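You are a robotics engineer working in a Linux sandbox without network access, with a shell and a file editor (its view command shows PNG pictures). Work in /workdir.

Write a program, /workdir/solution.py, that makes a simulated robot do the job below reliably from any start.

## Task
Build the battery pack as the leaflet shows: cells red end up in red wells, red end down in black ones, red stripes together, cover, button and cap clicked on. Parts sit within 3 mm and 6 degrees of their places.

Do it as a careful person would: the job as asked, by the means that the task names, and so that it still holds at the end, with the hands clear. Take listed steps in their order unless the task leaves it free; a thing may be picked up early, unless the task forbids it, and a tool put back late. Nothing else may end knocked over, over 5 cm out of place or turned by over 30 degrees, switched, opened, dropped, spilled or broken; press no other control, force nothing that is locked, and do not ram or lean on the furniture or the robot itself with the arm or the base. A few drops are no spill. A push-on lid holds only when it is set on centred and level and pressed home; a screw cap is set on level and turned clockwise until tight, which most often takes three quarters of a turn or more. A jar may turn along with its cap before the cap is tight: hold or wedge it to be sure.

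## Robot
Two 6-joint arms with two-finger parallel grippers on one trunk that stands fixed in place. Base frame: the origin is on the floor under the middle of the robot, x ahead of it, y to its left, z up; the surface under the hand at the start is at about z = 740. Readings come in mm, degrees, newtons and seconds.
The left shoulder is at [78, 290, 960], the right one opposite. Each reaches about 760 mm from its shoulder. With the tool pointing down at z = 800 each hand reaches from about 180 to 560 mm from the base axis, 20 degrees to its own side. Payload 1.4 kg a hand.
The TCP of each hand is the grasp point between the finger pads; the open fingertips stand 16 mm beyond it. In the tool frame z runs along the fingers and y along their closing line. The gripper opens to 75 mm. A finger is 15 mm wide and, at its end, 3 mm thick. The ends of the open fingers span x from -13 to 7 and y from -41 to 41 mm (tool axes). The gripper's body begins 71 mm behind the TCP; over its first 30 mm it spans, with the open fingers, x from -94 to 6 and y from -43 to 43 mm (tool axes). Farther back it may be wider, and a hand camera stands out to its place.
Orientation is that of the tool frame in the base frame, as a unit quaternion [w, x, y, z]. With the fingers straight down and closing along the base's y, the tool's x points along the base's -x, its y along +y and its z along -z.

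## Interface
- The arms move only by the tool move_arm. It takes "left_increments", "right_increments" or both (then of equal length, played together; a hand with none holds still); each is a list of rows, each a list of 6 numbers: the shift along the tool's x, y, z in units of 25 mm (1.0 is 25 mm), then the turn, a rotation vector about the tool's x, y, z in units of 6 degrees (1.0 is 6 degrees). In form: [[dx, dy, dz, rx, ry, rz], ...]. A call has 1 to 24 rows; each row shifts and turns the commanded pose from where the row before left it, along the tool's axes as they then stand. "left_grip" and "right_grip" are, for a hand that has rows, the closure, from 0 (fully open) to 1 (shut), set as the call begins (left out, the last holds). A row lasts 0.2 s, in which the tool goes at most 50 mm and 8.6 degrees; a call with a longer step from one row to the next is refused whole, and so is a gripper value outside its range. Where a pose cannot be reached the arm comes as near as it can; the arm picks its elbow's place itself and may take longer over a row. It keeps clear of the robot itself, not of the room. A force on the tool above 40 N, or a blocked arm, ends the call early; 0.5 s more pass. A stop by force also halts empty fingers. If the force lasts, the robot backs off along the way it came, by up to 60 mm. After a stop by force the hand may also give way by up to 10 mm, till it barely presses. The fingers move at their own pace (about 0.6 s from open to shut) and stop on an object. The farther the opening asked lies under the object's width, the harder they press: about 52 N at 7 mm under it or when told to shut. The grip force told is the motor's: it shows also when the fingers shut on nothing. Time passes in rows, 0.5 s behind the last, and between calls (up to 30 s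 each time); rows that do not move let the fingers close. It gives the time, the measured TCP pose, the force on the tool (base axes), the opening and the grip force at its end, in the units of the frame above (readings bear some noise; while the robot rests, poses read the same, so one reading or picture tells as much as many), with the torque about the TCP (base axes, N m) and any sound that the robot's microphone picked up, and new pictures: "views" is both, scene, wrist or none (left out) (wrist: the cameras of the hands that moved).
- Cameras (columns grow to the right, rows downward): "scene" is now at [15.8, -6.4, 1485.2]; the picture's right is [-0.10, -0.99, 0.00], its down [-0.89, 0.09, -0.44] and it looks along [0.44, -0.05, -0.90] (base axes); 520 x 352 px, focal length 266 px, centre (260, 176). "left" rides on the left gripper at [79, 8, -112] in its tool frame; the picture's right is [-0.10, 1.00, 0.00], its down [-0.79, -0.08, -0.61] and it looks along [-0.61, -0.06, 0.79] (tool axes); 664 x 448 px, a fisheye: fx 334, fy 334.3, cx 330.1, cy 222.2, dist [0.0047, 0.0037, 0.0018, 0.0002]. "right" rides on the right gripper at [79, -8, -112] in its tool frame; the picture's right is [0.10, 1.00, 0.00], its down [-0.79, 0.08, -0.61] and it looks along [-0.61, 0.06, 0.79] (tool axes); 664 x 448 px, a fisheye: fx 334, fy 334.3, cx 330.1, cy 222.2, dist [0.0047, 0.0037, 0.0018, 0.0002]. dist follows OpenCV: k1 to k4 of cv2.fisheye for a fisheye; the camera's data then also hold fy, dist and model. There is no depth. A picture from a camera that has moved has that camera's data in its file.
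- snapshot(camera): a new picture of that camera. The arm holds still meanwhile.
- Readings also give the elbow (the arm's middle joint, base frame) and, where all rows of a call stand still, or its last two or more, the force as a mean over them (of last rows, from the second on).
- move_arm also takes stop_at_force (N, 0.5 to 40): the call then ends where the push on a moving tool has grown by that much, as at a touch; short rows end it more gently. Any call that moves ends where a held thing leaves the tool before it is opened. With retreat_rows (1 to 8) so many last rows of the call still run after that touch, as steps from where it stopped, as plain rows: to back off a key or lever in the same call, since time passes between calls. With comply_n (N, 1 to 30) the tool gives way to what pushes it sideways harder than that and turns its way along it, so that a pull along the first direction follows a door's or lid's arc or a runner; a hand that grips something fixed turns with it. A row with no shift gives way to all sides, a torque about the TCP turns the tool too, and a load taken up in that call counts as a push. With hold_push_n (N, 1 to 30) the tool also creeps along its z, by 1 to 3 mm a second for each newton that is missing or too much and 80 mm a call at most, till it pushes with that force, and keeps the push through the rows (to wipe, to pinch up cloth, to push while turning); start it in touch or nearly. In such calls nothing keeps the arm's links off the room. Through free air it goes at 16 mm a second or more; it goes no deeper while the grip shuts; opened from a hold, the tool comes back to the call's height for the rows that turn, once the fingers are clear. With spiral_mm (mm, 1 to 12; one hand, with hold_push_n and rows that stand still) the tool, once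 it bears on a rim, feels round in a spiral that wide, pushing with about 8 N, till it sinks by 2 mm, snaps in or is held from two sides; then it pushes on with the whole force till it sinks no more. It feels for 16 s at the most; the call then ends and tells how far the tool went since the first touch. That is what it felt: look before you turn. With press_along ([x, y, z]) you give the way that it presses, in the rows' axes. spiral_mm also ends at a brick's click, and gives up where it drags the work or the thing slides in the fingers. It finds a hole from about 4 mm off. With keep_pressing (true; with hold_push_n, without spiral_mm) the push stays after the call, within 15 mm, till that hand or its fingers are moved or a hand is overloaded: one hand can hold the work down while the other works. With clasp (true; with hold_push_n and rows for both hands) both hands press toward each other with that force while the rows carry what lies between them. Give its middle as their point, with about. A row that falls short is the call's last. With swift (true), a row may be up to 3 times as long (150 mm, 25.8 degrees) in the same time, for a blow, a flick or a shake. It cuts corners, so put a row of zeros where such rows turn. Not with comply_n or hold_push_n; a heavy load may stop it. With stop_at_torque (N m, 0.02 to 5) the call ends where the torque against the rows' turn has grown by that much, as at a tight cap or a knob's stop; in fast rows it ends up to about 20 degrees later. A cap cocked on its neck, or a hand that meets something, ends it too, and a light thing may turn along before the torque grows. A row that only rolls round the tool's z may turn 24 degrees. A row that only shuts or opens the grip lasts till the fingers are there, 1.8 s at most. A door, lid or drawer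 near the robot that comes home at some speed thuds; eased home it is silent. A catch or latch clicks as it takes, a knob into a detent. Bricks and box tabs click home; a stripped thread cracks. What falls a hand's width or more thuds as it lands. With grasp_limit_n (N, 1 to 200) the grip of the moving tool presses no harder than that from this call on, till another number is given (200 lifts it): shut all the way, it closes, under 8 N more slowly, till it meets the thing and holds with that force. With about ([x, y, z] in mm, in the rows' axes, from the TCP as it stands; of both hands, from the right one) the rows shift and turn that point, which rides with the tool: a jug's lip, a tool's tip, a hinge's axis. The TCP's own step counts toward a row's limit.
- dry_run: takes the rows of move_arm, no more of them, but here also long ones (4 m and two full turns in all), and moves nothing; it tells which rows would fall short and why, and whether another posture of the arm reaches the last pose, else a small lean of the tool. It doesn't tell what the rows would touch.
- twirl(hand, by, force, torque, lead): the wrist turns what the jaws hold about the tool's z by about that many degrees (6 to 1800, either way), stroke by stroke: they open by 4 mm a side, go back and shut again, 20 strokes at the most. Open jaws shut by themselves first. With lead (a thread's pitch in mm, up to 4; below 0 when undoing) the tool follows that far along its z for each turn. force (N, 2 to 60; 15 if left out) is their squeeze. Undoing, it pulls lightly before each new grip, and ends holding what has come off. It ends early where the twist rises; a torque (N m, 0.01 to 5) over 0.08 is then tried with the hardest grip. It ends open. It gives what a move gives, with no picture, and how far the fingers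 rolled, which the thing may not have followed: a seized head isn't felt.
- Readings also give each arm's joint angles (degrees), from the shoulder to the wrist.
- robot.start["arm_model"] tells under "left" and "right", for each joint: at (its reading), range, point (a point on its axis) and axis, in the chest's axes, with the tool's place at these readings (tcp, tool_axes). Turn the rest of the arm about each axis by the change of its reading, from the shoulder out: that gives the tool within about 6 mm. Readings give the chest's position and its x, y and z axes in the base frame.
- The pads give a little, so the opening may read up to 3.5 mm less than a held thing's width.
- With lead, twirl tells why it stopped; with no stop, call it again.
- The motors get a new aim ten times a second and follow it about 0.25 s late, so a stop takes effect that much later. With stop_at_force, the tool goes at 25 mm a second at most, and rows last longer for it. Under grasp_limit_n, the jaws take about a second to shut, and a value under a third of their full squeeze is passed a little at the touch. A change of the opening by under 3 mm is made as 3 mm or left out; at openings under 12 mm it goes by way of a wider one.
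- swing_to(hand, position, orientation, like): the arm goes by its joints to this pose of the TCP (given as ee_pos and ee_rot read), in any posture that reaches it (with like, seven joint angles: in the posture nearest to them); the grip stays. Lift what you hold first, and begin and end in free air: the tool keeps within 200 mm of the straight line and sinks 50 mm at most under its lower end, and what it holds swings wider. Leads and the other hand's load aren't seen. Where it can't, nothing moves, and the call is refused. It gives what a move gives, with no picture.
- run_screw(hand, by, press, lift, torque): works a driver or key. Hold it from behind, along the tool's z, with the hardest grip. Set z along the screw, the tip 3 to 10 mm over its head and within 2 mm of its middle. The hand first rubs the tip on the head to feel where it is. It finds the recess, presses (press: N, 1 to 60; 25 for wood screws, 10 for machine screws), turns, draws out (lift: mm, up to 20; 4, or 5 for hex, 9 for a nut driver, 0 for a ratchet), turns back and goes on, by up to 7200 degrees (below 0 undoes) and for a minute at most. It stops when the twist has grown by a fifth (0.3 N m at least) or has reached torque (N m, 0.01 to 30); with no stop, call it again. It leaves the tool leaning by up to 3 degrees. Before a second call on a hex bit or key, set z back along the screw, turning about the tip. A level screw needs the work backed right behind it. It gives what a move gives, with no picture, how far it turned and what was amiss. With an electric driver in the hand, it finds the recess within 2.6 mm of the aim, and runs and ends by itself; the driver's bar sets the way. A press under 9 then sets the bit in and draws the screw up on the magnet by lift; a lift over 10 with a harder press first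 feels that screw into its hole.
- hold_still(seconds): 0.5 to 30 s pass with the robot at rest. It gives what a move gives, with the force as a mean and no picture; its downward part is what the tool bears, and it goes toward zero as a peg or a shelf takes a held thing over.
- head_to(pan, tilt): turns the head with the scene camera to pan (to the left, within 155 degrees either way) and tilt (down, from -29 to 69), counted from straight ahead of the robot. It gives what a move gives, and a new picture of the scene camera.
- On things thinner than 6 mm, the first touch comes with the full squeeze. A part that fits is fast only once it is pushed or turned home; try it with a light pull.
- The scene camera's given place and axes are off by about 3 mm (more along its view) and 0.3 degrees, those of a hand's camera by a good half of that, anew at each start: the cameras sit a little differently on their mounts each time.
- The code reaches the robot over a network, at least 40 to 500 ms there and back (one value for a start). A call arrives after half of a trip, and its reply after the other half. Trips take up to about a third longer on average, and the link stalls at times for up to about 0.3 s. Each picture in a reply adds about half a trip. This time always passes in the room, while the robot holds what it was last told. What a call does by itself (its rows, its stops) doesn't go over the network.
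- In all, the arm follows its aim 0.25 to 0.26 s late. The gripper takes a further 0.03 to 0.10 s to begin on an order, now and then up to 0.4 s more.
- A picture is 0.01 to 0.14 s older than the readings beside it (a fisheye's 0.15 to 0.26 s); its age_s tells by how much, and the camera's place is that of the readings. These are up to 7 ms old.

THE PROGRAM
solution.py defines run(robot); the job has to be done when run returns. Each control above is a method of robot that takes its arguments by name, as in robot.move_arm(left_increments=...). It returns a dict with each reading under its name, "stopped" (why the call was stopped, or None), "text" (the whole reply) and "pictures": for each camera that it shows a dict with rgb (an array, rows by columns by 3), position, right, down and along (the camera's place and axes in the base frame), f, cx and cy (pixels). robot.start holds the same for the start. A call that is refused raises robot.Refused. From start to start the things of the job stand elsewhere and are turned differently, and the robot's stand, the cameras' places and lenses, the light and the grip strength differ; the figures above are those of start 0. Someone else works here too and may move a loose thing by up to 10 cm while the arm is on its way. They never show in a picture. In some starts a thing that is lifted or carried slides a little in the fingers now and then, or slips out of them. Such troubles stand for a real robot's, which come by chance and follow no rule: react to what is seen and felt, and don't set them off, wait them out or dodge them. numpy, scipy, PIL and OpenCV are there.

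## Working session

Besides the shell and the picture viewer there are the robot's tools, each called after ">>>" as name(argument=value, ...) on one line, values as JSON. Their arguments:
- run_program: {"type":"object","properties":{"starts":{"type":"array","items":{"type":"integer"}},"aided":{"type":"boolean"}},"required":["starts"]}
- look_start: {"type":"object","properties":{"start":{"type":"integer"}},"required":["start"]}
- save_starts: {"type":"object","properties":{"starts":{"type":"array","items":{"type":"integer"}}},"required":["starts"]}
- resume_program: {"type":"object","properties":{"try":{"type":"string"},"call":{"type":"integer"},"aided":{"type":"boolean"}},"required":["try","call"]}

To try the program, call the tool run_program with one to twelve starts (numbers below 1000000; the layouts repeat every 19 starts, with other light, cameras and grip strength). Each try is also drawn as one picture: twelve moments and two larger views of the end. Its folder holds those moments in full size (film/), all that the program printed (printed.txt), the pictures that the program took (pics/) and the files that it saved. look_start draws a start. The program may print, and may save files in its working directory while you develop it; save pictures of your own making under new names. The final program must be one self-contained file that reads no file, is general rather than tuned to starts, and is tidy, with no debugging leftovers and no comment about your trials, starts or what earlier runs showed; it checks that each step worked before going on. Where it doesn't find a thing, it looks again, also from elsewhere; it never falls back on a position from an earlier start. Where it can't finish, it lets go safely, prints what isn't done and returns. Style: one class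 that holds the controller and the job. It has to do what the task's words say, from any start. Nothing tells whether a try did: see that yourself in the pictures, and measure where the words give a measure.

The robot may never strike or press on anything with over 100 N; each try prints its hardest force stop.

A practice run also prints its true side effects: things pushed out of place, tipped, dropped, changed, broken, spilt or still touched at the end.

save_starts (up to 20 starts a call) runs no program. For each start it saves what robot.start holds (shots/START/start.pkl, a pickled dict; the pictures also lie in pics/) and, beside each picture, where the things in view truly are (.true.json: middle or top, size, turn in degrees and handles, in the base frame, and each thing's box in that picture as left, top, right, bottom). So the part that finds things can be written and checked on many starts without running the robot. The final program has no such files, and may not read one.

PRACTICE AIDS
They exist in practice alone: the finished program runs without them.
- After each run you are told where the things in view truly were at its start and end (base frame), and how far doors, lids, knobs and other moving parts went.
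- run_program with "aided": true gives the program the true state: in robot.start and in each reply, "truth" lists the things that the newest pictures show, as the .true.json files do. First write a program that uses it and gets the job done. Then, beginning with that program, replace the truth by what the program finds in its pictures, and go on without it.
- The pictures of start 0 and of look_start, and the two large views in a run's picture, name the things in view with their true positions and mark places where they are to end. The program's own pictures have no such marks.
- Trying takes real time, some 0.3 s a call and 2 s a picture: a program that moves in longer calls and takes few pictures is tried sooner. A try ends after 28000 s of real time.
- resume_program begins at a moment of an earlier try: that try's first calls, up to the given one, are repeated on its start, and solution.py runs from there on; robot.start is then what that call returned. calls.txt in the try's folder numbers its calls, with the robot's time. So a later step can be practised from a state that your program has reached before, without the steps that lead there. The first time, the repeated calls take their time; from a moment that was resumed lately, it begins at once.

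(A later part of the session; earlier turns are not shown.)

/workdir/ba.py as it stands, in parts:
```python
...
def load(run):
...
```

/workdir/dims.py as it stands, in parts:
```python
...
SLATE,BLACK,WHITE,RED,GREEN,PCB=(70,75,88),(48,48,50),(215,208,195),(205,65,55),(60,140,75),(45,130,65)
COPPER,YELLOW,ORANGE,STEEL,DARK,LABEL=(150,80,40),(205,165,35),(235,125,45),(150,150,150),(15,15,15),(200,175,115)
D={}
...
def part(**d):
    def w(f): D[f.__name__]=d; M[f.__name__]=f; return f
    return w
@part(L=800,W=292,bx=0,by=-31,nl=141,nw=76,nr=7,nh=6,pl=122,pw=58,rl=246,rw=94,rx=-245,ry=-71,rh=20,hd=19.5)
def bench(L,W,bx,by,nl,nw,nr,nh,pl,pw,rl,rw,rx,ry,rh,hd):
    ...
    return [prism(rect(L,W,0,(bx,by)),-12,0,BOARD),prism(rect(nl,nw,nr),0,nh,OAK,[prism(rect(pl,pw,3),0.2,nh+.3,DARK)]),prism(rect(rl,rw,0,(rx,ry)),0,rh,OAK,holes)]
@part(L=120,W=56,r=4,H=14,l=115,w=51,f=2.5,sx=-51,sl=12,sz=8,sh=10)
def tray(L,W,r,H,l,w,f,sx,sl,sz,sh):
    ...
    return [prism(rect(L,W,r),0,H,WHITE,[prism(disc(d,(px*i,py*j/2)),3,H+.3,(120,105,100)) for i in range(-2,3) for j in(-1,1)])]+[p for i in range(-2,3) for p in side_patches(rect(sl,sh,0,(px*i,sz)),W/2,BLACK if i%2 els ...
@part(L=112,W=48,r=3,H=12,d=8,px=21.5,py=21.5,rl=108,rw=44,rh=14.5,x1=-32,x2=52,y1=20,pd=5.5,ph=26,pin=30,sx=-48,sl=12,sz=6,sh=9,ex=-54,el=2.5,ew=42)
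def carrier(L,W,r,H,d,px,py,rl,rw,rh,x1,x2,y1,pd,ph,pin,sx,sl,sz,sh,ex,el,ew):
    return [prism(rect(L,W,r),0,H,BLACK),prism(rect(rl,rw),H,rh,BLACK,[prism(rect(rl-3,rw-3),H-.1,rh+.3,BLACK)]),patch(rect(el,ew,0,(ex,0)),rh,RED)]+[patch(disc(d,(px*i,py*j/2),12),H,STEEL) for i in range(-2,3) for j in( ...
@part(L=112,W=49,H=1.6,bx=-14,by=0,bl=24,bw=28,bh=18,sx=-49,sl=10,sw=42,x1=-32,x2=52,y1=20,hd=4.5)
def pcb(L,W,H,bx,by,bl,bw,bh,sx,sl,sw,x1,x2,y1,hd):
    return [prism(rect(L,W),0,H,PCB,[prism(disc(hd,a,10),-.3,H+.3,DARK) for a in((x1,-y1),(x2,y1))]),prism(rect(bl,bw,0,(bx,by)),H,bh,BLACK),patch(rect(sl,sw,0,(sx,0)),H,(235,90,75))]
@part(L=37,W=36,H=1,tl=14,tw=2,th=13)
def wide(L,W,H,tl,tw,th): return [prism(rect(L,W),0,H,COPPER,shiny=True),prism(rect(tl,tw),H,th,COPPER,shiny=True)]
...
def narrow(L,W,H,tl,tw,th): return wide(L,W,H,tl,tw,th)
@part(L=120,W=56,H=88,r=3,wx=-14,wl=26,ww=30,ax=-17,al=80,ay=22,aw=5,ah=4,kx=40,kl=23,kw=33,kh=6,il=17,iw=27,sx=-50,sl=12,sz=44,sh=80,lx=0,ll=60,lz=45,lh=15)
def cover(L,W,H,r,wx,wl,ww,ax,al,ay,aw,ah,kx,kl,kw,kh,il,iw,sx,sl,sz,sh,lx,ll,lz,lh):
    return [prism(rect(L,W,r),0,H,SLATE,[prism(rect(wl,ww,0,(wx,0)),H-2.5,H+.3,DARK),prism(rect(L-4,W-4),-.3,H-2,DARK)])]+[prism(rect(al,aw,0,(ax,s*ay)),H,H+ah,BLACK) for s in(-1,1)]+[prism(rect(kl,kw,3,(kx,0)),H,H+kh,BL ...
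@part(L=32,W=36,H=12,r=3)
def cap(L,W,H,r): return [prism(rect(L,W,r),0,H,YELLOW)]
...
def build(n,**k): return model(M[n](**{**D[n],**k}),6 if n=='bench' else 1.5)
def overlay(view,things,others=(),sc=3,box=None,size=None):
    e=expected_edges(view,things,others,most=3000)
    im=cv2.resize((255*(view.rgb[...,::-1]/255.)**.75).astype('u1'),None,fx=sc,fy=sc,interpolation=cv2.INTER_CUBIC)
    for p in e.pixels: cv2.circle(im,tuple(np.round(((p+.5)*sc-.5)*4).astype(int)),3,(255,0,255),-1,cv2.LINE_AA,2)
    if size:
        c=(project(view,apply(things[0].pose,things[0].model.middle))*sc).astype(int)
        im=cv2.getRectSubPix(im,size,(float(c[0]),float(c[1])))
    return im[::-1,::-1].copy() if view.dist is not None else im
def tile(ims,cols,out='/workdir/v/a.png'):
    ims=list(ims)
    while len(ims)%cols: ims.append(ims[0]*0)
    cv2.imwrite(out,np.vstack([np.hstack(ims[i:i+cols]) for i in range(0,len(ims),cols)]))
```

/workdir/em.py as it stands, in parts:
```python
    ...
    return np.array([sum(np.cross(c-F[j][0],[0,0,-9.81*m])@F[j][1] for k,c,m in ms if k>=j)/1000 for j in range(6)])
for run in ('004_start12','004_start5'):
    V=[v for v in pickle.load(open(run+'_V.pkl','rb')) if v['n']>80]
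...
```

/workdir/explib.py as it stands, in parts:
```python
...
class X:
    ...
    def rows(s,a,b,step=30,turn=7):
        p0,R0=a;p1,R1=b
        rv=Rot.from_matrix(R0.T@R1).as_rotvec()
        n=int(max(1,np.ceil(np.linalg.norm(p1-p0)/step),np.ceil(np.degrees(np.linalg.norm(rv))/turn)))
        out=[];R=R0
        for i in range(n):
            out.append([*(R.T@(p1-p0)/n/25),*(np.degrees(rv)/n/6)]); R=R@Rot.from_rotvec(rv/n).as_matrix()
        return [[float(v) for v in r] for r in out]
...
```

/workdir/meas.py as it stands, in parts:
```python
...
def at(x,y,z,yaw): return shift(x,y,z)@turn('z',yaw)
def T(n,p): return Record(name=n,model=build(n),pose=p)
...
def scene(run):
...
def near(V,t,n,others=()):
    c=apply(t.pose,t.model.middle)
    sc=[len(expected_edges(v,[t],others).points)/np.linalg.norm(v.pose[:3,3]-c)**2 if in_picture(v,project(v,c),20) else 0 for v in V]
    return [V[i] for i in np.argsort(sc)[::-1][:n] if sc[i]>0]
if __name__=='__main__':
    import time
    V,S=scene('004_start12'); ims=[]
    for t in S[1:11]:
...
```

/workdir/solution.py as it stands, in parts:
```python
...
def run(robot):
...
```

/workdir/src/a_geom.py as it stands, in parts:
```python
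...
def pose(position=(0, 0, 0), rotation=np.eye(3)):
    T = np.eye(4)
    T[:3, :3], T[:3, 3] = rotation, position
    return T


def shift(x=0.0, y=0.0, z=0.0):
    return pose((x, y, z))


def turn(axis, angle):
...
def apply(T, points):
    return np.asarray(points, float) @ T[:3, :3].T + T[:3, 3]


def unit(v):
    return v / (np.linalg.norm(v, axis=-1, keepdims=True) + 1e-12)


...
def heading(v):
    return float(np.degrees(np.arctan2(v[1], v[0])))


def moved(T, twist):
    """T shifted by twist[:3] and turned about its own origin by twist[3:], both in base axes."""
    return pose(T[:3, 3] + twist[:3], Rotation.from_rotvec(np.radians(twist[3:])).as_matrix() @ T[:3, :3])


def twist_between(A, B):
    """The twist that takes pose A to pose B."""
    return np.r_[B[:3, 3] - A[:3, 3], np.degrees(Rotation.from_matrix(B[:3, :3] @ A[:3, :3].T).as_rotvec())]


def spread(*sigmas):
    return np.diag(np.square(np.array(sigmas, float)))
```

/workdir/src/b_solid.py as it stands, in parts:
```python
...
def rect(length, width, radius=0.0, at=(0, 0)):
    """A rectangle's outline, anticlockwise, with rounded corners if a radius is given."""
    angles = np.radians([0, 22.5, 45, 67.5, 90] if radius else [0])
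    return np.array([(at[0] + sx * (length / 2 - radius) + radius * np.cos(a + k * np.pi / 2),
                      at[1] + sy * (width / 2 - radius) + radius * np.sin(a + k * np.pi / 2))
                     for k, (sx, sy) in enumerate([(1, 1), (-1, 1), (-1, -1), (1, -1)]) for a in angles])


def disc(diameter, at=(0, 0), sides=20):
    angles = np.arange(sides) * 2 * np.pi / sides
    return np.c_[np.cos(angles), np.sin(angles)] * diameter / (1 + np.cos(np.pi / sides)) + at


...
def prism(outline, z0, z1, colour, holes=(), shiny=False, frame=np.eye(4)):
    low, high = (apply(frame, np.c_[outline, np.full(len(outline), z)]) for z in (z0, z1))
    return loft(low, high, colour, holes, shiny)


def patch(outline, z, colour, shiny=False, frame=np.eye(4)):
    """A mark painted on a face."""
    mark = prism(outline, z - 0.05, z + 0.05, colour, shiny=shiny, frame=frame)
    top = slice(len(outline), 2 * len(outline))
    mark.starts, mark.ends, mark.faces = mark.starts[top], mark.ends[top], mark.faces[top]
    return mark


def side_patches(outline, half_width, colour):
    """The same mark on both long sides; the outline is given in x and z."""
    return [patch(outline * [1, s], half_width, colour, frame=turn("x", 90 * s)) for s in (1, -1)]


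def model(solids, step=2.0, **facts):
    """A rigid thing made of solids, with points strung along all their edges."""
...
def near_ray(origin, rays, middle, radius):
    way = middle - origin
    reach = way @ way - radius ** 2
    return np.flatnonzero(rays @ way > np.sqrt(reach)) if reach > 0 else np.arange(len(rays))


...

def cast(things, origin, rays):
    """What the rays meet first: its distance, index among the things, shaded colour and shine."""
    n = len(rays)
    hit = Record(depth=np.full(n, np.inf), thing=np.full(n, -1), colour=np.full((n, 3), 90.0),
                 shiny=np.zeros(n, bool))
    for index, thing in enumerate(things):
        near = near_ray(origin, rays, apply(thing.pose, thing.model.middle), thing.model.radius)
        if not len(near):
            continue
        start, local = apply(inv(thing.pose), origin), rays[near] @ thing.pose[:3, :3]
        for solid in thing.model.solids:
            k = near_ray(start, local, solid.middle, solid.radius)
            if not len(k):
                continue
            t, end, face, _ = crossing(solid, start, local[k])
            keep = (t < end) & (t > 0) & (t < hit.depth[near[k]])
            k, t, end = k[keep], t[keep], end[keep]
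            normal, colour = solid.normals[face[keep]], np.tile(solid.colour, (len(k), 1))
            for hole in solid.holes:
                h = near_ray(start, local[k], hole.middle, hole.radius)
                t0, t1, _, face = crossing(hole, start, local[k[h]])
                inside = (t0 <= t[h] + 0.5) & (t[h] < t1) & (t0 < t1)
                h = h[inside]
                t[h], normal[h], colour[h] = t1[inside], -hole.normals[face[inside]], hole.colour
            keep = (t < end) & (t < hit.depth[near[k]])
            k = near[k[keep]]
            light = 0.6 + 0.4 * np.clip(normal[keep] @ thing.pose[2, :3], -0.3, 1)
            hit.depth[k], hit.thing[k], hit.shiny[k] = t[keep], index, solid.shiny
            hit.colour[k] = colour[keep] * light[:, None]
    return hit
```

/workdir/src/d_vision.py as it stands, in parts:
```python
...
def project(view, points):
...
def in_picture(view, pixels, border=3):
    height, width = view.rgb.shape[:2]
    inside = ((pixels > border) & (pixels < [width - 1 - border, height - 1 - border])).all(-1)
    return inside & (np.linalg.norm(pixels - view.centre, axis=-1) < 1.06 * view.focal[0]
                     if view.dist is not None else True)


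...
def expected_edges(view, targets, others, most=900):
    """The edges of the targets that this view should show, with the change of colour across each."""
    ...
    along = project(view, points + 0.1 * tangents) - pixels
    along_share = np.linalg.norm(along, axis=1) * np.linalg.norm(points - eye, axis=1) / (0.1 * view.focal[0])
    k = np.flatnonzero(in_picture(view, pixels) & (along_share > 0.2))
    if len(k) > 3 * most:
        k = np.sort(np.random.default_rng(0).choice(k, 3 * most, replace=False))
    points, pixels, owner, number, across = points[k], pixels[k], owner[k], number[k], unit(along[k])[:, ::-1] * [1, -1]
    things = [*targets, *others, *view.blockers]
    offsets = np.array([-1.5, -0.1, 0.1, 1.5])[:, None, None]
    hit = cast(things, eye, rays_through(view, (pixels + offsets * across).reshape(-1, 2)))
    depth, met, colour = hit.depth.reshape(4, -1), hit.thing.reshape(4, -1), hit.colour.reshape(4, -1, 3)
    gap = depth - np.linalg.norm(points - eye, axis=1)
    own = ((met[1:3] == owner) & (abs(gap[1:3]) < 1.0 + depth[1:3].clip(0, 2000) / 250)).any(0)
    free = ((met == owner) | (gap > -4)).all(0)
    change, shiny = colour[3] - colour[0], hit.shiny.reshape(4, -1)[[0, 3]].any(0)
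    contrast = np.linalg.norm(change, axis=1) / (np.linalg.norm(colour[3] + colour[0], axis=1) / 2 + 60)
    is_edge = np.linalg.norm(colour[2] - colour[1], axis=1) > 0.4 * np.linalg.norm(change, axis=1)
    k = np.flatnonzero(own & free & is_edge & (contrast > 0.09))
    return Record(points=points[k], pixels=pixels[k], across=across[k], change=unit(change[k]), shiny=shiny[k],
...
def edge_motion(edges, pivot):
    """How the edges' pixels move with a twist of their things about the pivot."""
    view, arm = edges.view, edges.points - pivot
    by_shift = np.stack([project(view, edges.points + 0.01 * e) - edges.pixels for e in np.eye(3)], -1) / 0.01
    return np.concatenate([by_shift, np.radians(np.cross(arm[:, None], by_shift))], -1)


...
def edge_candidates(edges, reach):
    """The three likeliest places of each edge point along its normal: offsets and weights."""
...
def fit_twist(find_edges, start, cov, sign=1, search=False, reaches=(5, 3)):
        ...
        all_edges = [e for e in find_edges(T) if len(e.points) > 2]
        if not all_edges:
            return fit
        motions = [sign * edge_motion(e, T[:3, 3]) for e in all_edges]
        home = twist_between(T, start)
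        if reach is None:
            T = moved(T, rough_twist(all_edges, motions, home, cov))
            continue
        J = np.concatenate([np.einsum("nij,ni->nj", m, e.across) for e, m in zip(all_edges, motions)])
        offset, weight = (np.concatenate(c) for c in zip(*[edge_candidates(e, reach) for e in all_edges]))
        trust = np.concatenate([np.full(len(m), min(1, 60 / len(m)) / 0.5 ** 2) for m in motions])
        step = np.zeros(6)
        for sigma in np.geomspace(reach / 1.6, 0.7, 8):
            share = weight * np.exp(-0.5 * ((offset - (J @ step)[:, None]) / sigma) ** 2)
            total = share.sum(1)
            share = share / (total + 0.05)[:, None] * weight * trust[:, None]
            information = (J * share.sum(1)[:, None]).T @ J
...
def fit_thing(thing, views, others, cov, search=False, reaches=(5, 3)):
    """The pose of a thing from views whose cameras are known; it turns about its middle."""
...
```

View /workdir/v/a.png

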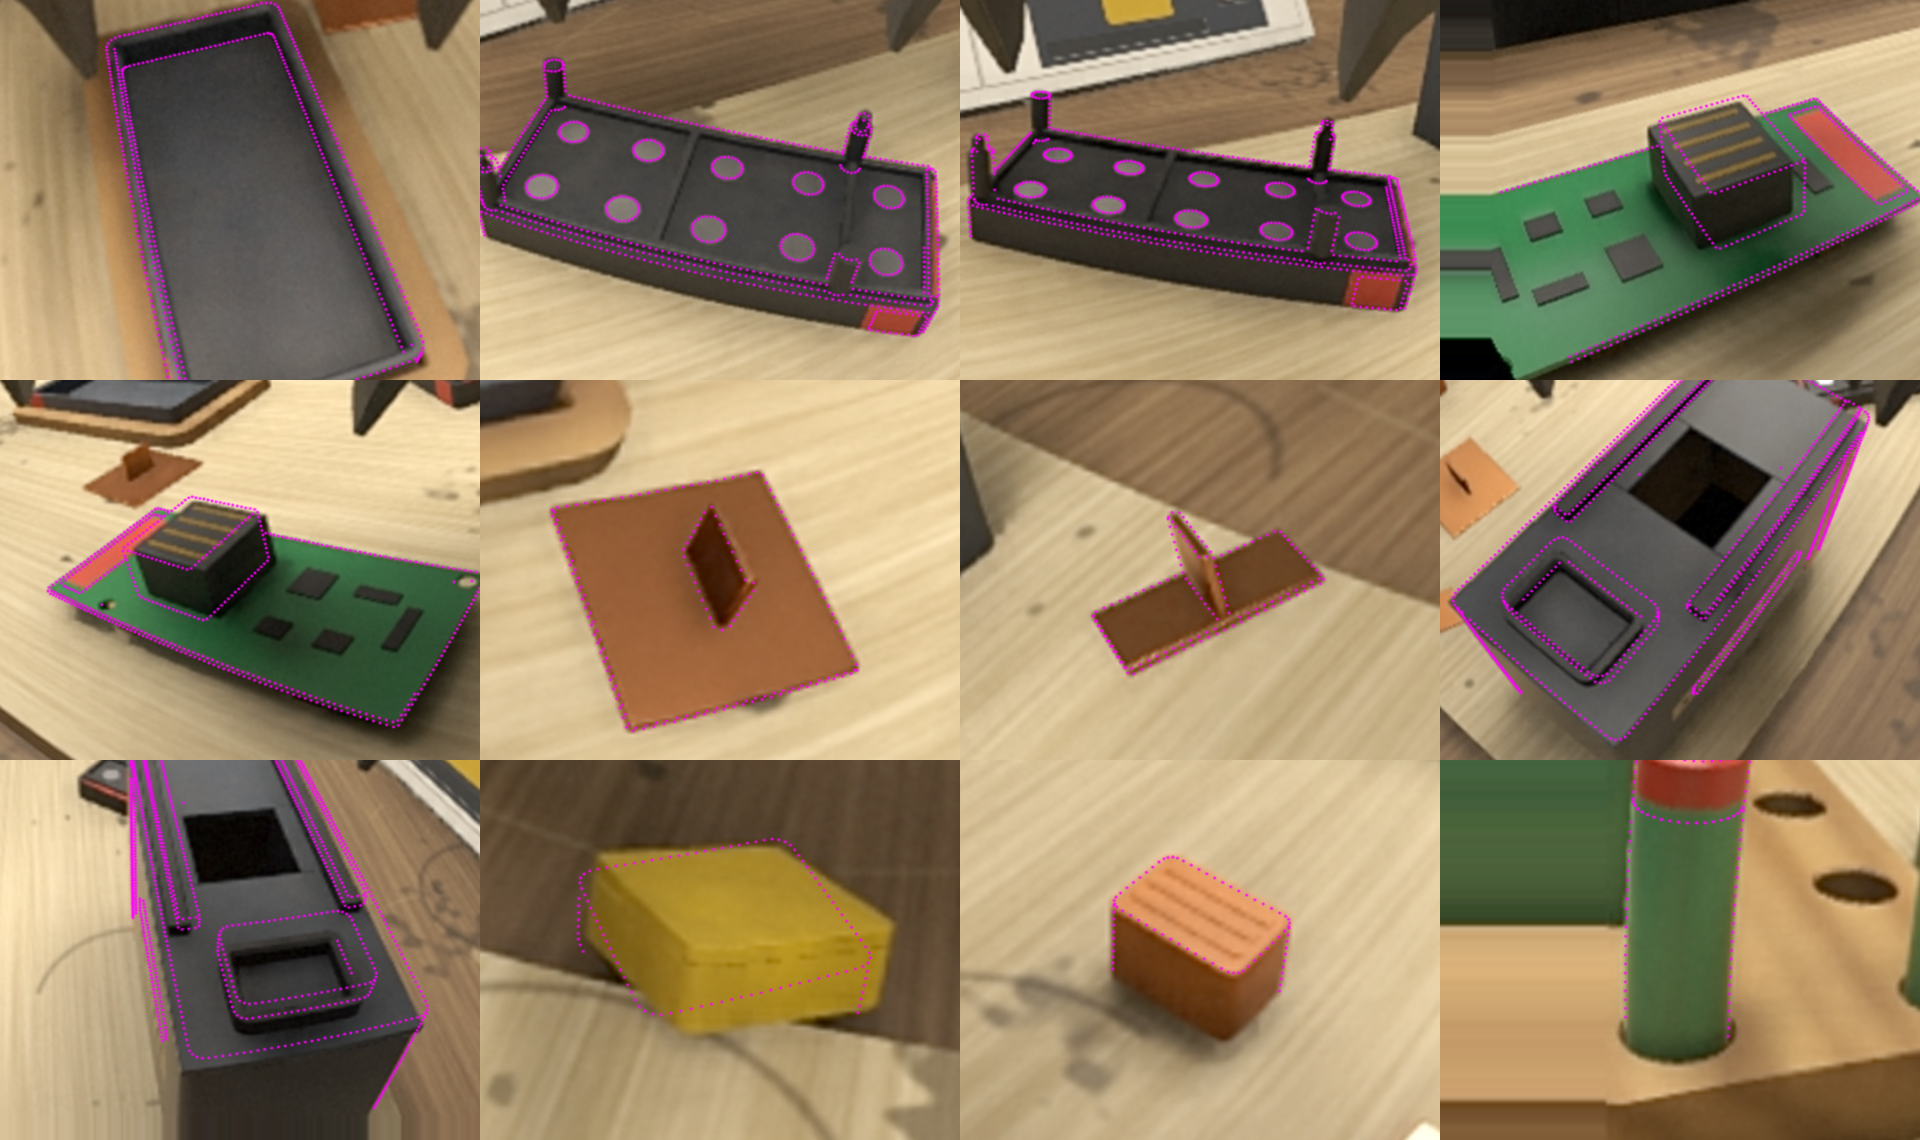

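```bash
cd /workdir
python3 - <<'E'
import re
s=open('/workdir/src/b_solid.py').read()
s=s.replace('''def cast(things, origin, rays):
    """What the rays meet first: its distance, index among the things, shaded colour and shine."""
''','''def cast(things, origin, rays, favoured=0):
    """What the rays meet first: its distance, index among the things, shaded colour and shine.

    The first so many things are favoured: they show even where they sink a little into the others.
    """
''')
s=s.replace('''        for solid in thing.model.solids:
            k = near_ray(start''','''        slack = 4.0 * (index >= favoured) * (hit.thing >= 0) * (hit.thing < favoured)
        for solid in thing.model.solids:
            k = near_ray(start''')
s=s.replace("keep = (t < end) & (t < hit.depth[near[k]])","keep = (t < end) & (t < hit.depth[near[k]] - slack[near[k]])")
open('/workdir/src/b_solid.py','w').write(s)
s=open('/workdir/src/d_vision.py').read()
s=s.replace(".reshape(-1, 2)))\n    depth",".reshape(-1, 2)), len(targets))\n    depth")
open('/workdir/src/d_vision.py','w').write(s)
s=open('/workdir/dims.py').read()
s=s.replace('+.3,','+.01,').replace(',-.3,',',-.01,')
open('/workdir/dims.py','w').write(s)
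E
cat > rect.py <<'E'
from meas import *
def face(V,t,F,w,h,s=6,rank=0,lab=''):
    P=t.pose@F; n=P[:3,2]
    sc=[(unit(v.pose[:3,3]-P[:3,3])@n)**2/np.linalg.norm(v.pose[:3,3]-P[:3,3])*(in_picture(v,project(v,apply(P,[[a*w*.45,b*h*.45,0] for a in(-1,1) for b in(-1,1)]))).all())*(unit(v.pose[:3,3]-P[:3,3])@n>0) for v in V]
    v=V[np.argsort(sc)[::-1][rank]]
    X,Y=np.meshgrid(np.arange(-w/2,w/2,1/s),np.arange(h/2,-h/2,-1/s))
    uv=project(v,apply(P,np.stack([X,Y,0*X],-1))).astype('f4')
    im=cv2.remap((255*(v.rgb[...,::-1]/255.)**.6).astype('u1'),uv[...,0],uv[...,1],cv2.INTER_CUBIC)
    for x in range(-int(w/20)*10,int(w/2)+1,10):
        for y in range(-int(h/20)*10,int(h/2)+1,10): cv2.drawMarker(im,(int((x+w/2)*s),int((h/2-y)*s)),(255,255,0),0,12 if x==0 or y==0 else 5)
    cv2.putText(im,lab,(3,14),0,.5,(255,0,0))
    return im
if __name__=='__main__':
    V,S=scene('004_start12')
    for t in S: t.pose=shift(-5.8,-1,0)@t.pose
    S[1].pose=shift(5,5.2,0)@S[1].pose
    S[7].pose=shift(0,0,0)@S[7].pose
    V5,S5=scene('004_start5'); f=fit_thing(S5[2],near(V5,S5[2],5),[table],spread(5,5,.3,.1,.1,1),True); print(twist_between(S5[2].pose,f.pose)); S5[2].pose=f.pose
    a=dict(w=150,h=80,s=4.2)
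    tile([face(V,S[3],shift(z=1.6),**a),face(V,S[3],shift(z=18),**a),face(V,S[2],shift(z=14),**a),face(V,S[7],shift(z=85),**a),face(V,S[7],shift(z=85),rank=3,**a),face(V,S[7],shift(0,-28,45)@turn('x',90),**a),face(V,S[1],shift(z=14),**a),face(V,S[1],shift(z=6),**a),face(V5,S5[2],shift(z=25),**a)],3)
E
python3 rect.py
```

```text
[ 4.07327802 -4.5016012  -0.49817271 -0.15129621  0.13184569  1.2534677 ]
```

View /workdir/v/a.png

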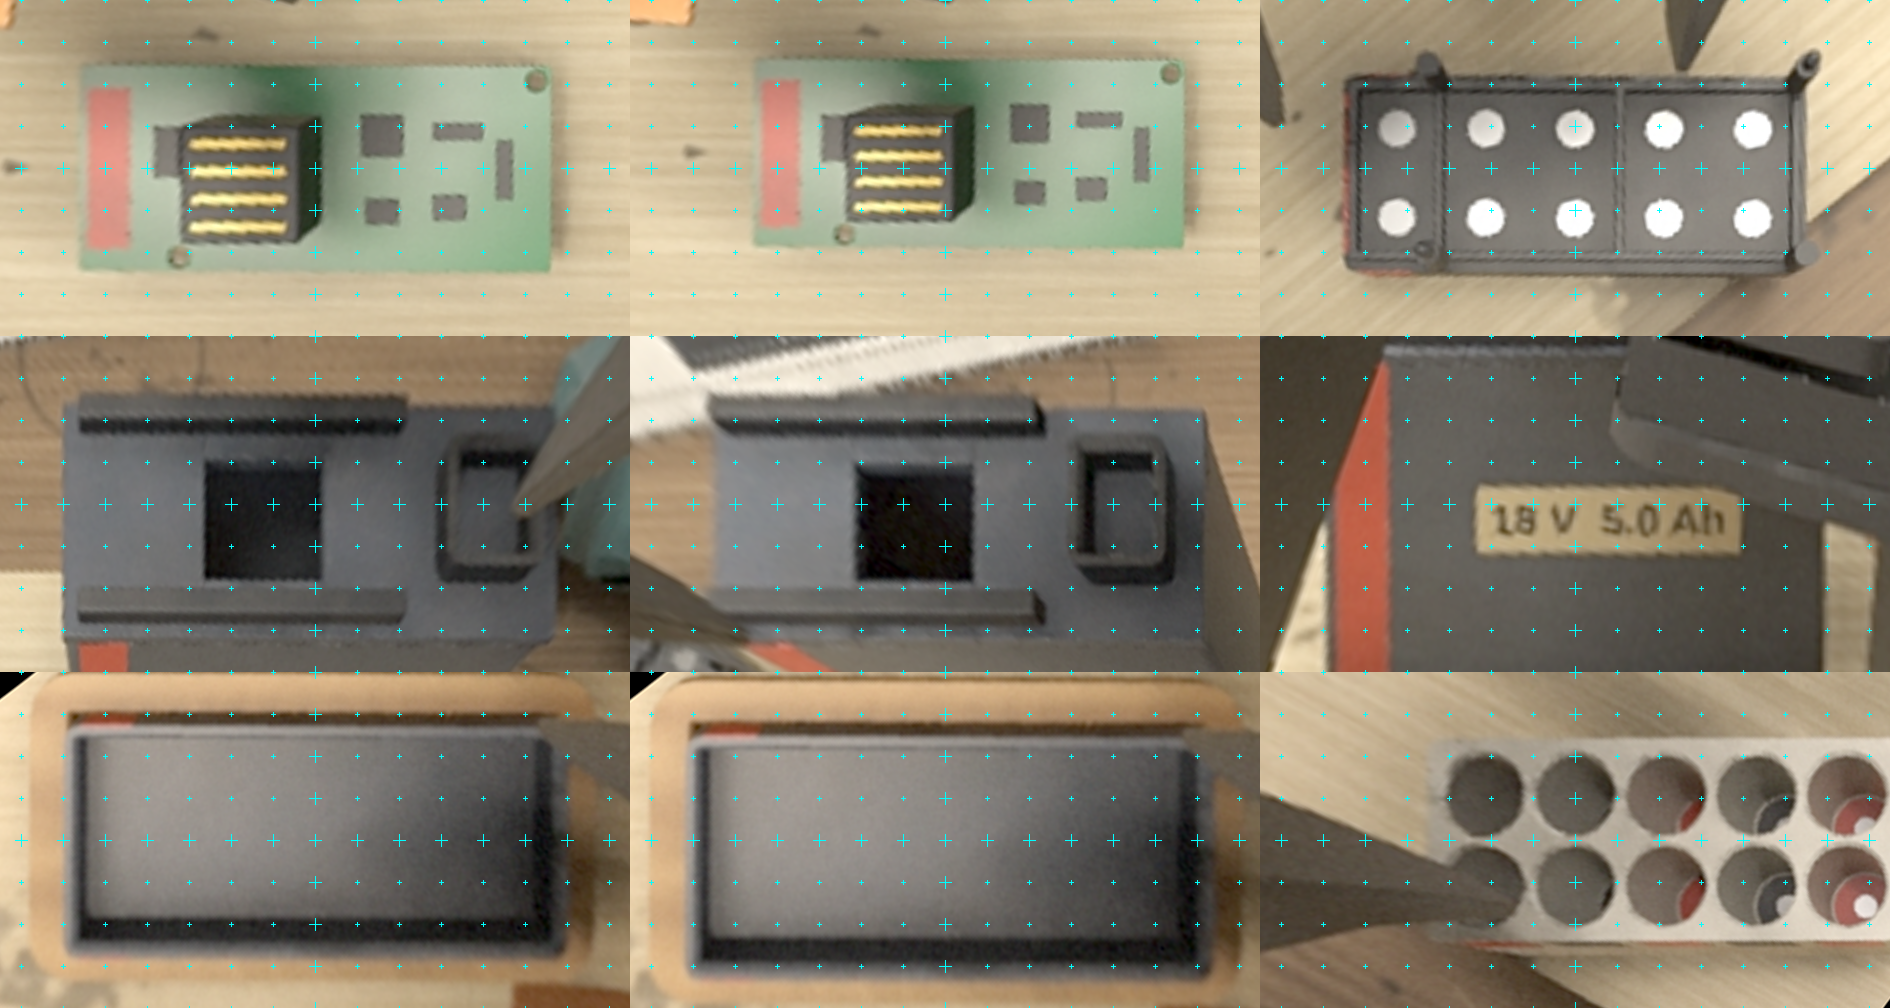

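```bash
cd /workdir; python3 - <<'E'
s=open('dims.py').read()
s=s.replace("@part(L=800,W=292,bx=0,by=-31,nl=141,nw=76,nr=7,nh=6,pl=122,pw=58,rl=246,rw=94,rx=-245,ry=-71,","@part(L=800,W=292,bx=0,by=-36,nl=140,nw=76,nr=9,nh=6,pl=120,pw=56,rl=246,rw=94,rx=-240,ry=-76,")
s=s.replace("@part(L=120,W=56,r=4,H=14,l=115,w=51,","@part(L=118,W=54,r=4,H=14,l=113.5,w=49.5,")
s=s.replace("rl=108,rw=44,rh=14.5,x1=-32,x2=52,y1=20,","rl=108,rw=44,rh=14.5,x1=-32,x2=53,y1=21,")
a=s.index("@part(L=112,W=49");b=s.index("@part(L=37")
s=s[:a]+'''@part(L=112,W=49,H=1.6,bx=-11,by=0,bl=24,bw=24,bh=17.5,sx=-49,sl=10,sw=38,x1=-32,x2=53,y1=21,hd=5,ch=2.8,gl=20,gw=2.2,c1=-35,d1=4,c2=16,d2=8,c3=16,d3=-10,c4=32,d4=-9.5,c5=34,d5=9,c6=45,d6=0)
def pcb(L,W,H,bx,by,bl,bw,bh,sx,sl,sw,x1,x2,y1,hd,ch,gl,gw,c1,d1,c2,d2,c3,d3,c4,d4,c5,d5,c6,d6):
    return [prism(rect(L,W),0,H,PCB,[prism(disc(hd,a,10),-.01,H+.01,DARK) for a in((x1,-y1),(x2,y1))]),prism(rect(bl,bw,0,(bx,by)),H,bh,BLACK),patch(rect(sl,sw,0,(sx,0)),H,(235,90,75))]+[patch(rect(gl,gw,0,(bx,y)),bh,LABEL) for y in(-9,-3,3,9)]+[prism(rect(a,b,0,(x,y)),H,ch,BLACK) for a,b,x,y in((6,12,c1,d1),(10,10,c2,d2),(8,6,c3,d3),(8,6,c4,d4),(12,4,c5,d5),(4,14,c6,d6))]
'''+s[b:]
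a=s.index("@part(L=120,W=56,H=88");b=s.index("@part(L=32")
s=s[:a]+'''@part(L=118,W=54,H=85,r=4,tl=118,tw=54,wx=-11,wl=28,ww=28,ax=-17,al=77,ay=22,aw=5,ah=4,kx=43,kl=22,kw=30,kh=6,il=17,iw=25,sx=-50,sl=12,sz=42,sh=78,lx=8,ll=63,lz=41,lh=16)
def cover(L,W,H,r,tl,tw,wx,wl,ww,ax,al,ay,aw,ah,kx,kl,kw,kh,il,iw,sx,sl,sz,sh,lx,ll,lz,lh):
    return [prism(rect(L,W,r),0,H-2,SLATE,[prism(rect(L-4,W-4),-.01,H-1.99,DARK)]),prism(rect(tl,tw),H-2,H,SLATE,[prism(rect(wl,ww,0,(wx,0)),H-2.01,H+.01,DARK)])]+[prism(rect(al,aw,0,(ax,s*ay)),H,H+ah,BLACK) for s in(-1,1)]+[prism(rect(kl,kw,3,(kx,0)),H,H+kh,BLACK,[prism(rect(il,iw,1,(kx,0)),H-.1,H+kh+.01,BLACK)])]+side_patches(rect(sl,sh,0,(sx,sz)),W/2,RED)+side_patches(rect(ll,lh,0,(lx,lz)),W/2,LABEL)
'''+s[b:]
s=s.replace("band=9","band=6")
open('dims.py','w').write(s)
E
cat > joint.py <<'E'
from meas import *
import sys
np.set_printoptions(suppress=True,precision=2,linewidth=200)
def init():
    out=[]
    for run in('004_start12','004_start5'):
        V,S=scene(run)
        for t in S: t.true=t.pose.copy(); t.sig=[.4,.4,.15,.03,.03,.4]
        ref=[t for t in S if t.name in('pcb','carrier','wide','narrow')]
        d=[]
        for t in ref:
            f=fit_thing(t,near(V,t,4),[table],spread(8,8,.3,.1,.1,1.5),True); d.append((t.pose[:3,3],f.pose[:3,3])); print(t.name,twist_between(t.pose,f.pose))
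        A,_=cv2.estimateAffinePartial2D(np.array([b[:2] for a,b in d]),np.array([a[:2] for a,b in d]),method=cv2.LMEDS); print(A)
        sc=np.hypot(*A[:,0]); G=turn('z',heading(A[:,0])); 
        for v in V:
            old=v.pose.copy(); v.pose=G@v.pose; v.pose[:3,3]=[*(A@[*old[:2,3],1]),752+(old[2,3]-752)*sc]; v.blockers[0].pose=v.pose@inv(old)@v.blockers[0].pose
        if run.endswith('12'): S.pop(8)
        else: S+=[T('cap',at(417,-273,752,8))];S[-1].sig=[9,9,.15,.03,.03,20];S[-1].true=S[-1].pose
        for t in S:
            if t.name in('bench','tray'): t.pose=t.true=shift(5,5,0)@t.pose
            if t.name in('bench','tray','cover','button','cap'):
                t.sig=[5,5,.15,.03,.03,.1 if t.name=='bench' else 3]
                o=[s for s in S if s is not t]+[table]
                if t.name=='cap':
                    fs=[fit_thing(Record(model=t.model,pose=t.pose@turn('z',a)),near(V,t,4),o,spread(15,15,.1,.03,.03,15),True) for a in range(0,180,30)]; f=max(fs,key=lambda f:f.support)
                elif t.name=='bench': continue
                else: f=fit_thing(t,near(V,t,4),o,spread(4,4,.1,.03,.03,2),True)
                print(t.name,f.pose[:3,3],f.support); t.pose=t.true=f.pose
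            if t.name=='pcb': t.sig[2]=.5
        out.append((V,S))
    return out
def step(W,reach):
    keys=[(n,k) for n in D for k in D[n]]; base={n:build(n) for n in D}; dP={}
    for n,k in keys:
        for h in(.01,-.01):
            m=build(n,**{k:D[n][k]+h})
            if m.points.shape==base[n].points.shape: dP[n,k]=(m.points-base[n].points)/h; break
    N=len(keys)+2+sum(6*(len(V)+len(S)) for V,S in W); rows=[]; o=len(keys)+2; H0=np.zeros(N); b0=np.zeros(N)
    for i,(n,k) in enumerate(keys):
        s=.25 if (n,k) in FIX else 3; H0[i]=1/s**2; b0[i]=(FIX.get((n,k),D[n][k])-D[n][k])/s**2
    H0[len(keys):len(keys)+2]=1
    for V,S in W:
        for j,t in enumerate(S):
            t.model=base[t.name]; t.o=o; H0[o:o+6]=1/np.square(t.sig); b0[o:o+6]=twist_between(t.pose,t.true)/np.square(t.sig); o+=6
        for v in V:
            v.o=o; H0[o:o+6]=[.3]*3+[5]*3; o+=6
            for t in S:
                if t.name!='bench' and np.linalg.norm(t.pose[:3,3]-v.pose[:3,3])>330: continue
                e=expected_edges(v,[t],[s for s in S if s is not t]+[table],3000)
                if len(e.points)<5: continue
                mo=np.einsum('nij,ni->nj',edge_motion(e,t.pose[:3,3]),e.across); mc=-np.einsum('nij,ni->nj',edge_motion(e,v.pose[:3,3]),e.across)
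                ks=[i for i,k in enumerate(keys) if k[0]==t.name and k in dP]
                Jd=np.stack([((dP[keys[i]][e.number]@t.pose[:3,:3].T)*mo[:,:3]).sum(1) for i in ks],1)
                rows.append((np.r_[ks,len(keys),len(keys)+1,t.o:t.o+6,v.o:v.o+6],np.c_[Jd,e.across,mo,mc],*edge_candidates(e,reach),t.name))
    x=np.zeros(N)
    for sg in np.geomspace(reach/1.6,.6,7):
        H=np.diag(H0);b=b0.copy();st={}
        for idx,J,off,w,n in rows:
            r=off-(J@x[idx])[:,None]; sh=w*np.exp(-.5*(r/sg)**2); sh=sh/(sh.sum(1)+.05)[:,None]*w*.5
            H[np.ix_(idx,idx)]+=(J*sh.sum(1)[:,None]).T@J; b[idx]+=J.T@(sh*off).sum(1)
            a=st.setdefault(n,[0,0,0]); a[0]+=(sh*r*r).sum(); a[1]+=sh.sum(); a[2]+=len(J)*.5
        x=np.linalg.solve(H,b)
    for i,(n,k) in enumerate(keys): D[n][k]=round(D[n][k]+x[i],3)
    for V,S in W:
        for t in S: t.pose=moved(t.pose,x[t.o:t.o+6])
        for v in V: v.pose=moved(v.pose,x[v.o:v.o+6]); v.centre=v.centre+x[len(keys):len(keys)+2]
    print({n:(round(float(np.sqrt(a[0]/a[1])),2),round(float(a[1]/a[2]),2)) for n,a in st.items()},W[0][0][0].centre)
FIX={('cradle','L'):112,('cradle','W'):48,('carrier','L'):112,('carrier','W'):48,('pcb','L'):112,('cell','H'):65}
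if __name__=='__main__':
    W=init() if sys.argv[1]=='init' else pickle.load(open('W.pkl','rb'))
    for r in map(int,sys.argv[2:]): step(W,r)
    pickle.dump(W,open('W.pkl','wb')); json.dump(D,open('dims.json','w'))
    for n in D: print(n,' '.join(f'{k}={v:.1f}' for k,v in D[n].items()))
    for V,S in W: print([(t.name,t.pose[:3,3].round(1).tolist()) for t in S[:5]])
E
time python3 joint.py init 10 8 5 3 3
```

```text
carrier [-5.51 -1.62 -0.78  0.08  0.13 -0.2 ]
pcb [-5.92 -0.89  0.    0.13 -0.02 -0.15]
wide [-5.43 -0.79  0.5  -0.08 -0.01 -0.65]
wide [-6.62 -1.3   0.44 -0.14 -0.25 -0.82]
narrow [-6.54 -1.59  0.18 -0.04  0.02 -0.26]
[[ 1.   -0.    6.05]
 [ 0.    1.   -0.42]]
tray [386.05  94.26 752.07] 0.6026109269185308
cover [ 449.28 -222.36  752.01] 0.4562069663434227
button [ 284.17 -210.2   751.91] 0.7502934564576046
carrier [ 0.18 11.43 -0.61  0.04  0.02  1.57]
pcb [ 0.16  8.61 -0.02  0.15  0.02  1.38]
wide [ 2.94  7.17  0.54  0.12 -0.08  1.03]
wide [ 4.32  7.53  0.48 -0.07 -0.1   0.97]
narrow [ 5.84  7.72  0.4  -0.03  0.03  1.72]
[[ 1.    0.02  3.06]
 [-0.02  1.    0.67]]
tray [486.52  44.84 752.14] 0.5846352213417124
cap [ 454.07 -263.11  751.88] 0.5602783912111404
{'bench': (0.34, 0.74), 'tray': (0.49, 0.81), 'carrier': (0.41, 0.77), 'wide': (0.48, 0.83), 'pcb': (0.43, 0.71), 'cell': (0.48, 0.74), 'cover': (0.44, 0.72), 'narrow': (0.53, 0.83), 'button': (0.34, 0.79), 'cradle': (0.41, 0.81), 'cap': (0.39, 0.71)} [330.47 222.09]
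{'bench': (0.33, 0.76), 'tray': (0.46, 0.83), 'carrier': (0.39, 0.79), 'wide': (0.47, 0.83), 'pcb': (0.41, 0.74), 'cell': (0.48, 0.77), 'cover': (0.46, 0.73), 'narrow': (0.54, 0.82), 'button': (0.33, 0.79), 'cradle': (0.42, 0.81), 'cap': (0.38, 0.71)} [330.59 222.15]
{'bench': (0.33, 0.77), 'tray': (0.44, 0.83), 'carrier': (0.39, 0.79), 'wide': (0.46, 0.83), 'pcb': (0.41, 0.73), 'cell': (0.47, 0.77), 'cover': (0.45, 0.73), 'narrow': (0.49, 0.82), 'button': (0.32, 0.79), 'cradle': (0.42, 0.8), 'cap': (0.38, 0.71)} [330.6  222.11]
{'bench': (0.33, 0.76), 'tray': (0.43, 0.83), 'carrier': (0.38, 0.79), 'wide': (0.45, 0.83), 'pcb': (0.41, 0.73), 'cell': (0.47, 0.77), 'cover': (0.44, 0.73), 'narrow': (0.48, 0.83), 'button': (0.33, 0.79), 'cradle': (0.42, 0.8), 'cap': (0.38, 0.71)} [330.61 222.08]
{'bench': (0.33, 0.76), 'tray': (0.43, 0.83), 'carrier': (0.38, 0.79), 'wide': (0.45, 0.83), 'pcb': (0.41, 0.73), 'cell': (0.47, 0.77), 'cover': (0.43, 0.73), 'narrow': (0.49, 0.83), 'button': (0.33, 0.79), 'cradle': (0.42, 0.8), 'cap': (0.38, 0.71)} [330.61 222.07]
bench L=799.2 W=289.3 bx=-0.3 by=-30.1 nl=140.5 nw=76.1 nr=10.6 nh=6.8 pl=122.0 pw=57.8 rl=235.9 rw=87.9 rx=-240.1 ry=-74.9 rh=17.8 hd=19.8
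tray L=119.6 W=55.1 r=3.8 H=14.3 l=112.1 w=47.7 f=3.4 sx=-49.8 sl=12.3 sz=9.7 sh=9.7
cradle L=112.4 W=48.1 r=4.0 H=24.4 d=18.3 px=21.5 py=21.6 sl=16.1 sh=8.5 sz=20.2
carrier L=111.8 W=47.4 r=3.3 H=10.7 d=8.5 px=21.5 py=21.5 rl=107.0 rw=42.3 rh=13.3 x1=-32.3 x2=52.4 y1=20.9 pd=5.2 ph=24.7 pin=28.7 sx=-46.0 sl=12.3 sz=5.6 sh=11.3 ex=-55.2 el=1.7 ew=37.6
pcb L=111.9 W=49.0 H=9.9 bx=-11.1 by=-0.0 bl=25.3 bw=25.4 bh=26.2 sx=-48.9 sl=10.2 sw=38.3 x1=-31.9 x2=52.9 y1=21.5 hd=6.1 ch=10.4 gl=20.2 gw=1.8 c1=-35.0 d1=4.0 c2=16.0 d2=8.0 c3=16.0 d3=-9.9 c4=31.9 d4=-8.9 c5=33.9 d5=9.0 c6=44.9 d6=0.1
wide L=37.6 W=36.8 H=0.6 tl=13.8 tw=0.9 th=12.3
narrow L=16.1 W=36.4 H=0.6 tl=13.6 tw=1.3 th=12.7
cover L=120.2 W=57.1 H=80.9 r=4.1 tl=120.0 tw=56.7 wx=-11.2 wl=29.0 ww=28.9 ax=-17.1 al=77.4 ay=23.0 aw=5.8 ah=4.6 kx=41.6 kl=18.7 kw=31.1 kh=5.1 il=17.0 iw=24.7 sx=-50.1 sl=12.3 sz=39.1 sh=78.4 lx=8.0 ll=62.1 lz=41.7 lh=15.3
cap L=34.1 W=33.9 H=12.7 r=3.3
button L=16.1 W=23.9 H=15.6 r=2.1
cell d=17.8 H=64.1 band=6.9 td=7.2
[('bench', [385.9, 93.9, 751.9]), ('tray', [385.9, 93.9, 752.1]), ('carrier', [455.8, -51.0, 752.0]), ('pcb', [271.0, -71.2, 752.6]), ('wide', [324.0, 24.8, 752.2])]
[('bench', [485.9, 43.8, 751.9]), ('tray', [486.0, 43.8, 752.1]), ('cradle', [552.1, 180.9, 752.0]), ('carrier', [485.8, -125.2, 752.1]), ('pcb', [370.9, -121.3, 752.6])]
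real	0m30.553s
user	0m35.584s
sys	0m1.406s
```

```bash
cd /workdir; python3 - <<'E'
from joint import *
W=pickle.load(open('W.pkl','rb'))
for V,S in W:
    for t in S:
        if t.name=='pcb': t.pose[2,3]+=8.3; t.sig[2]=.2
for k in('H','bh','ch'): D['pcb'][k]-=8.3
pickle.dump(W,open('W.pkl','wb')); json.dump(D,open('dims.json','w'))
E
sed -i "s/^FIX={/FIX={('pcb','H'):1.6,/" joint.py; python3 joint.py x 2 2 | grep -E "^(pcb|tray)"; python3 - <<'E'
from joint import *
W=pickle.load(open('W.pkl','rb')); ims=[]
def ov(w,name,rank,sc,pt):
    V,S=W[w]; t=[t for t in S if t.name==name][0]; o=[s for s in S if s is not t]+[table]; v=near(V,t,8,o)[rank]
    im=overlay(v,[t],o,sc)[::-1,::-1].copy(); c=project(v,apply(t.pose,pt))*sc
    raw=cv2.resize((255*(v.rgb[...,::-1]/255.)**.6).astype('u1'),None,fx=sc,fy=sc,interpolation=cv2.INTER_CUBIC)
    for i in(raw,im): ims.append(cv2.getRectSubPix(i,(470,330),(float(c[0]),float(c[1])))[::-1,::-1])
ov(0,'tray',1,5,[45,0,14]);ov(0,'tray',3,5,[-45,0,14]);ov(1,'cradle',0,5,[40,0,25]);ov(0,'cover',0,4,[40,0,81]);ov(0,'cover',3,4,[40,0,81]);ov(0,'carrier',0,5,[40,0,14]);ov(0,'cell',0,5,[0,0,55]);ov(1,'cap',0,5,[0,0,5])
tile(ims,4)
E
```

```text
tray L=119.5 W=55.2 r=3.8 H=14.2 l=112.1 w=47.7 f=3.3 sx=-49.8 sl=12.3 sz=9.6 sh=9.5
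pcb L=111.7 W=48.8 H=1.0 bx=-10.9 by=-0.0 bl=25.3 bw=25.5 bh=17.2 sx=-48.8 sl=10.2 sw=38.4 x1=-32.0 x2=52.5 y1=21.0 hd=4.1 ch=1.4 gl=20.2 gw=1.8 c1=-34.8 d1=4.0 c2=16.1 d2=8.0 c3=16.1 d3=-9.9 c4=32.1 d4=-9.0 c5=34.1 d5=9.0 c6=45.1 d6=0.0
```

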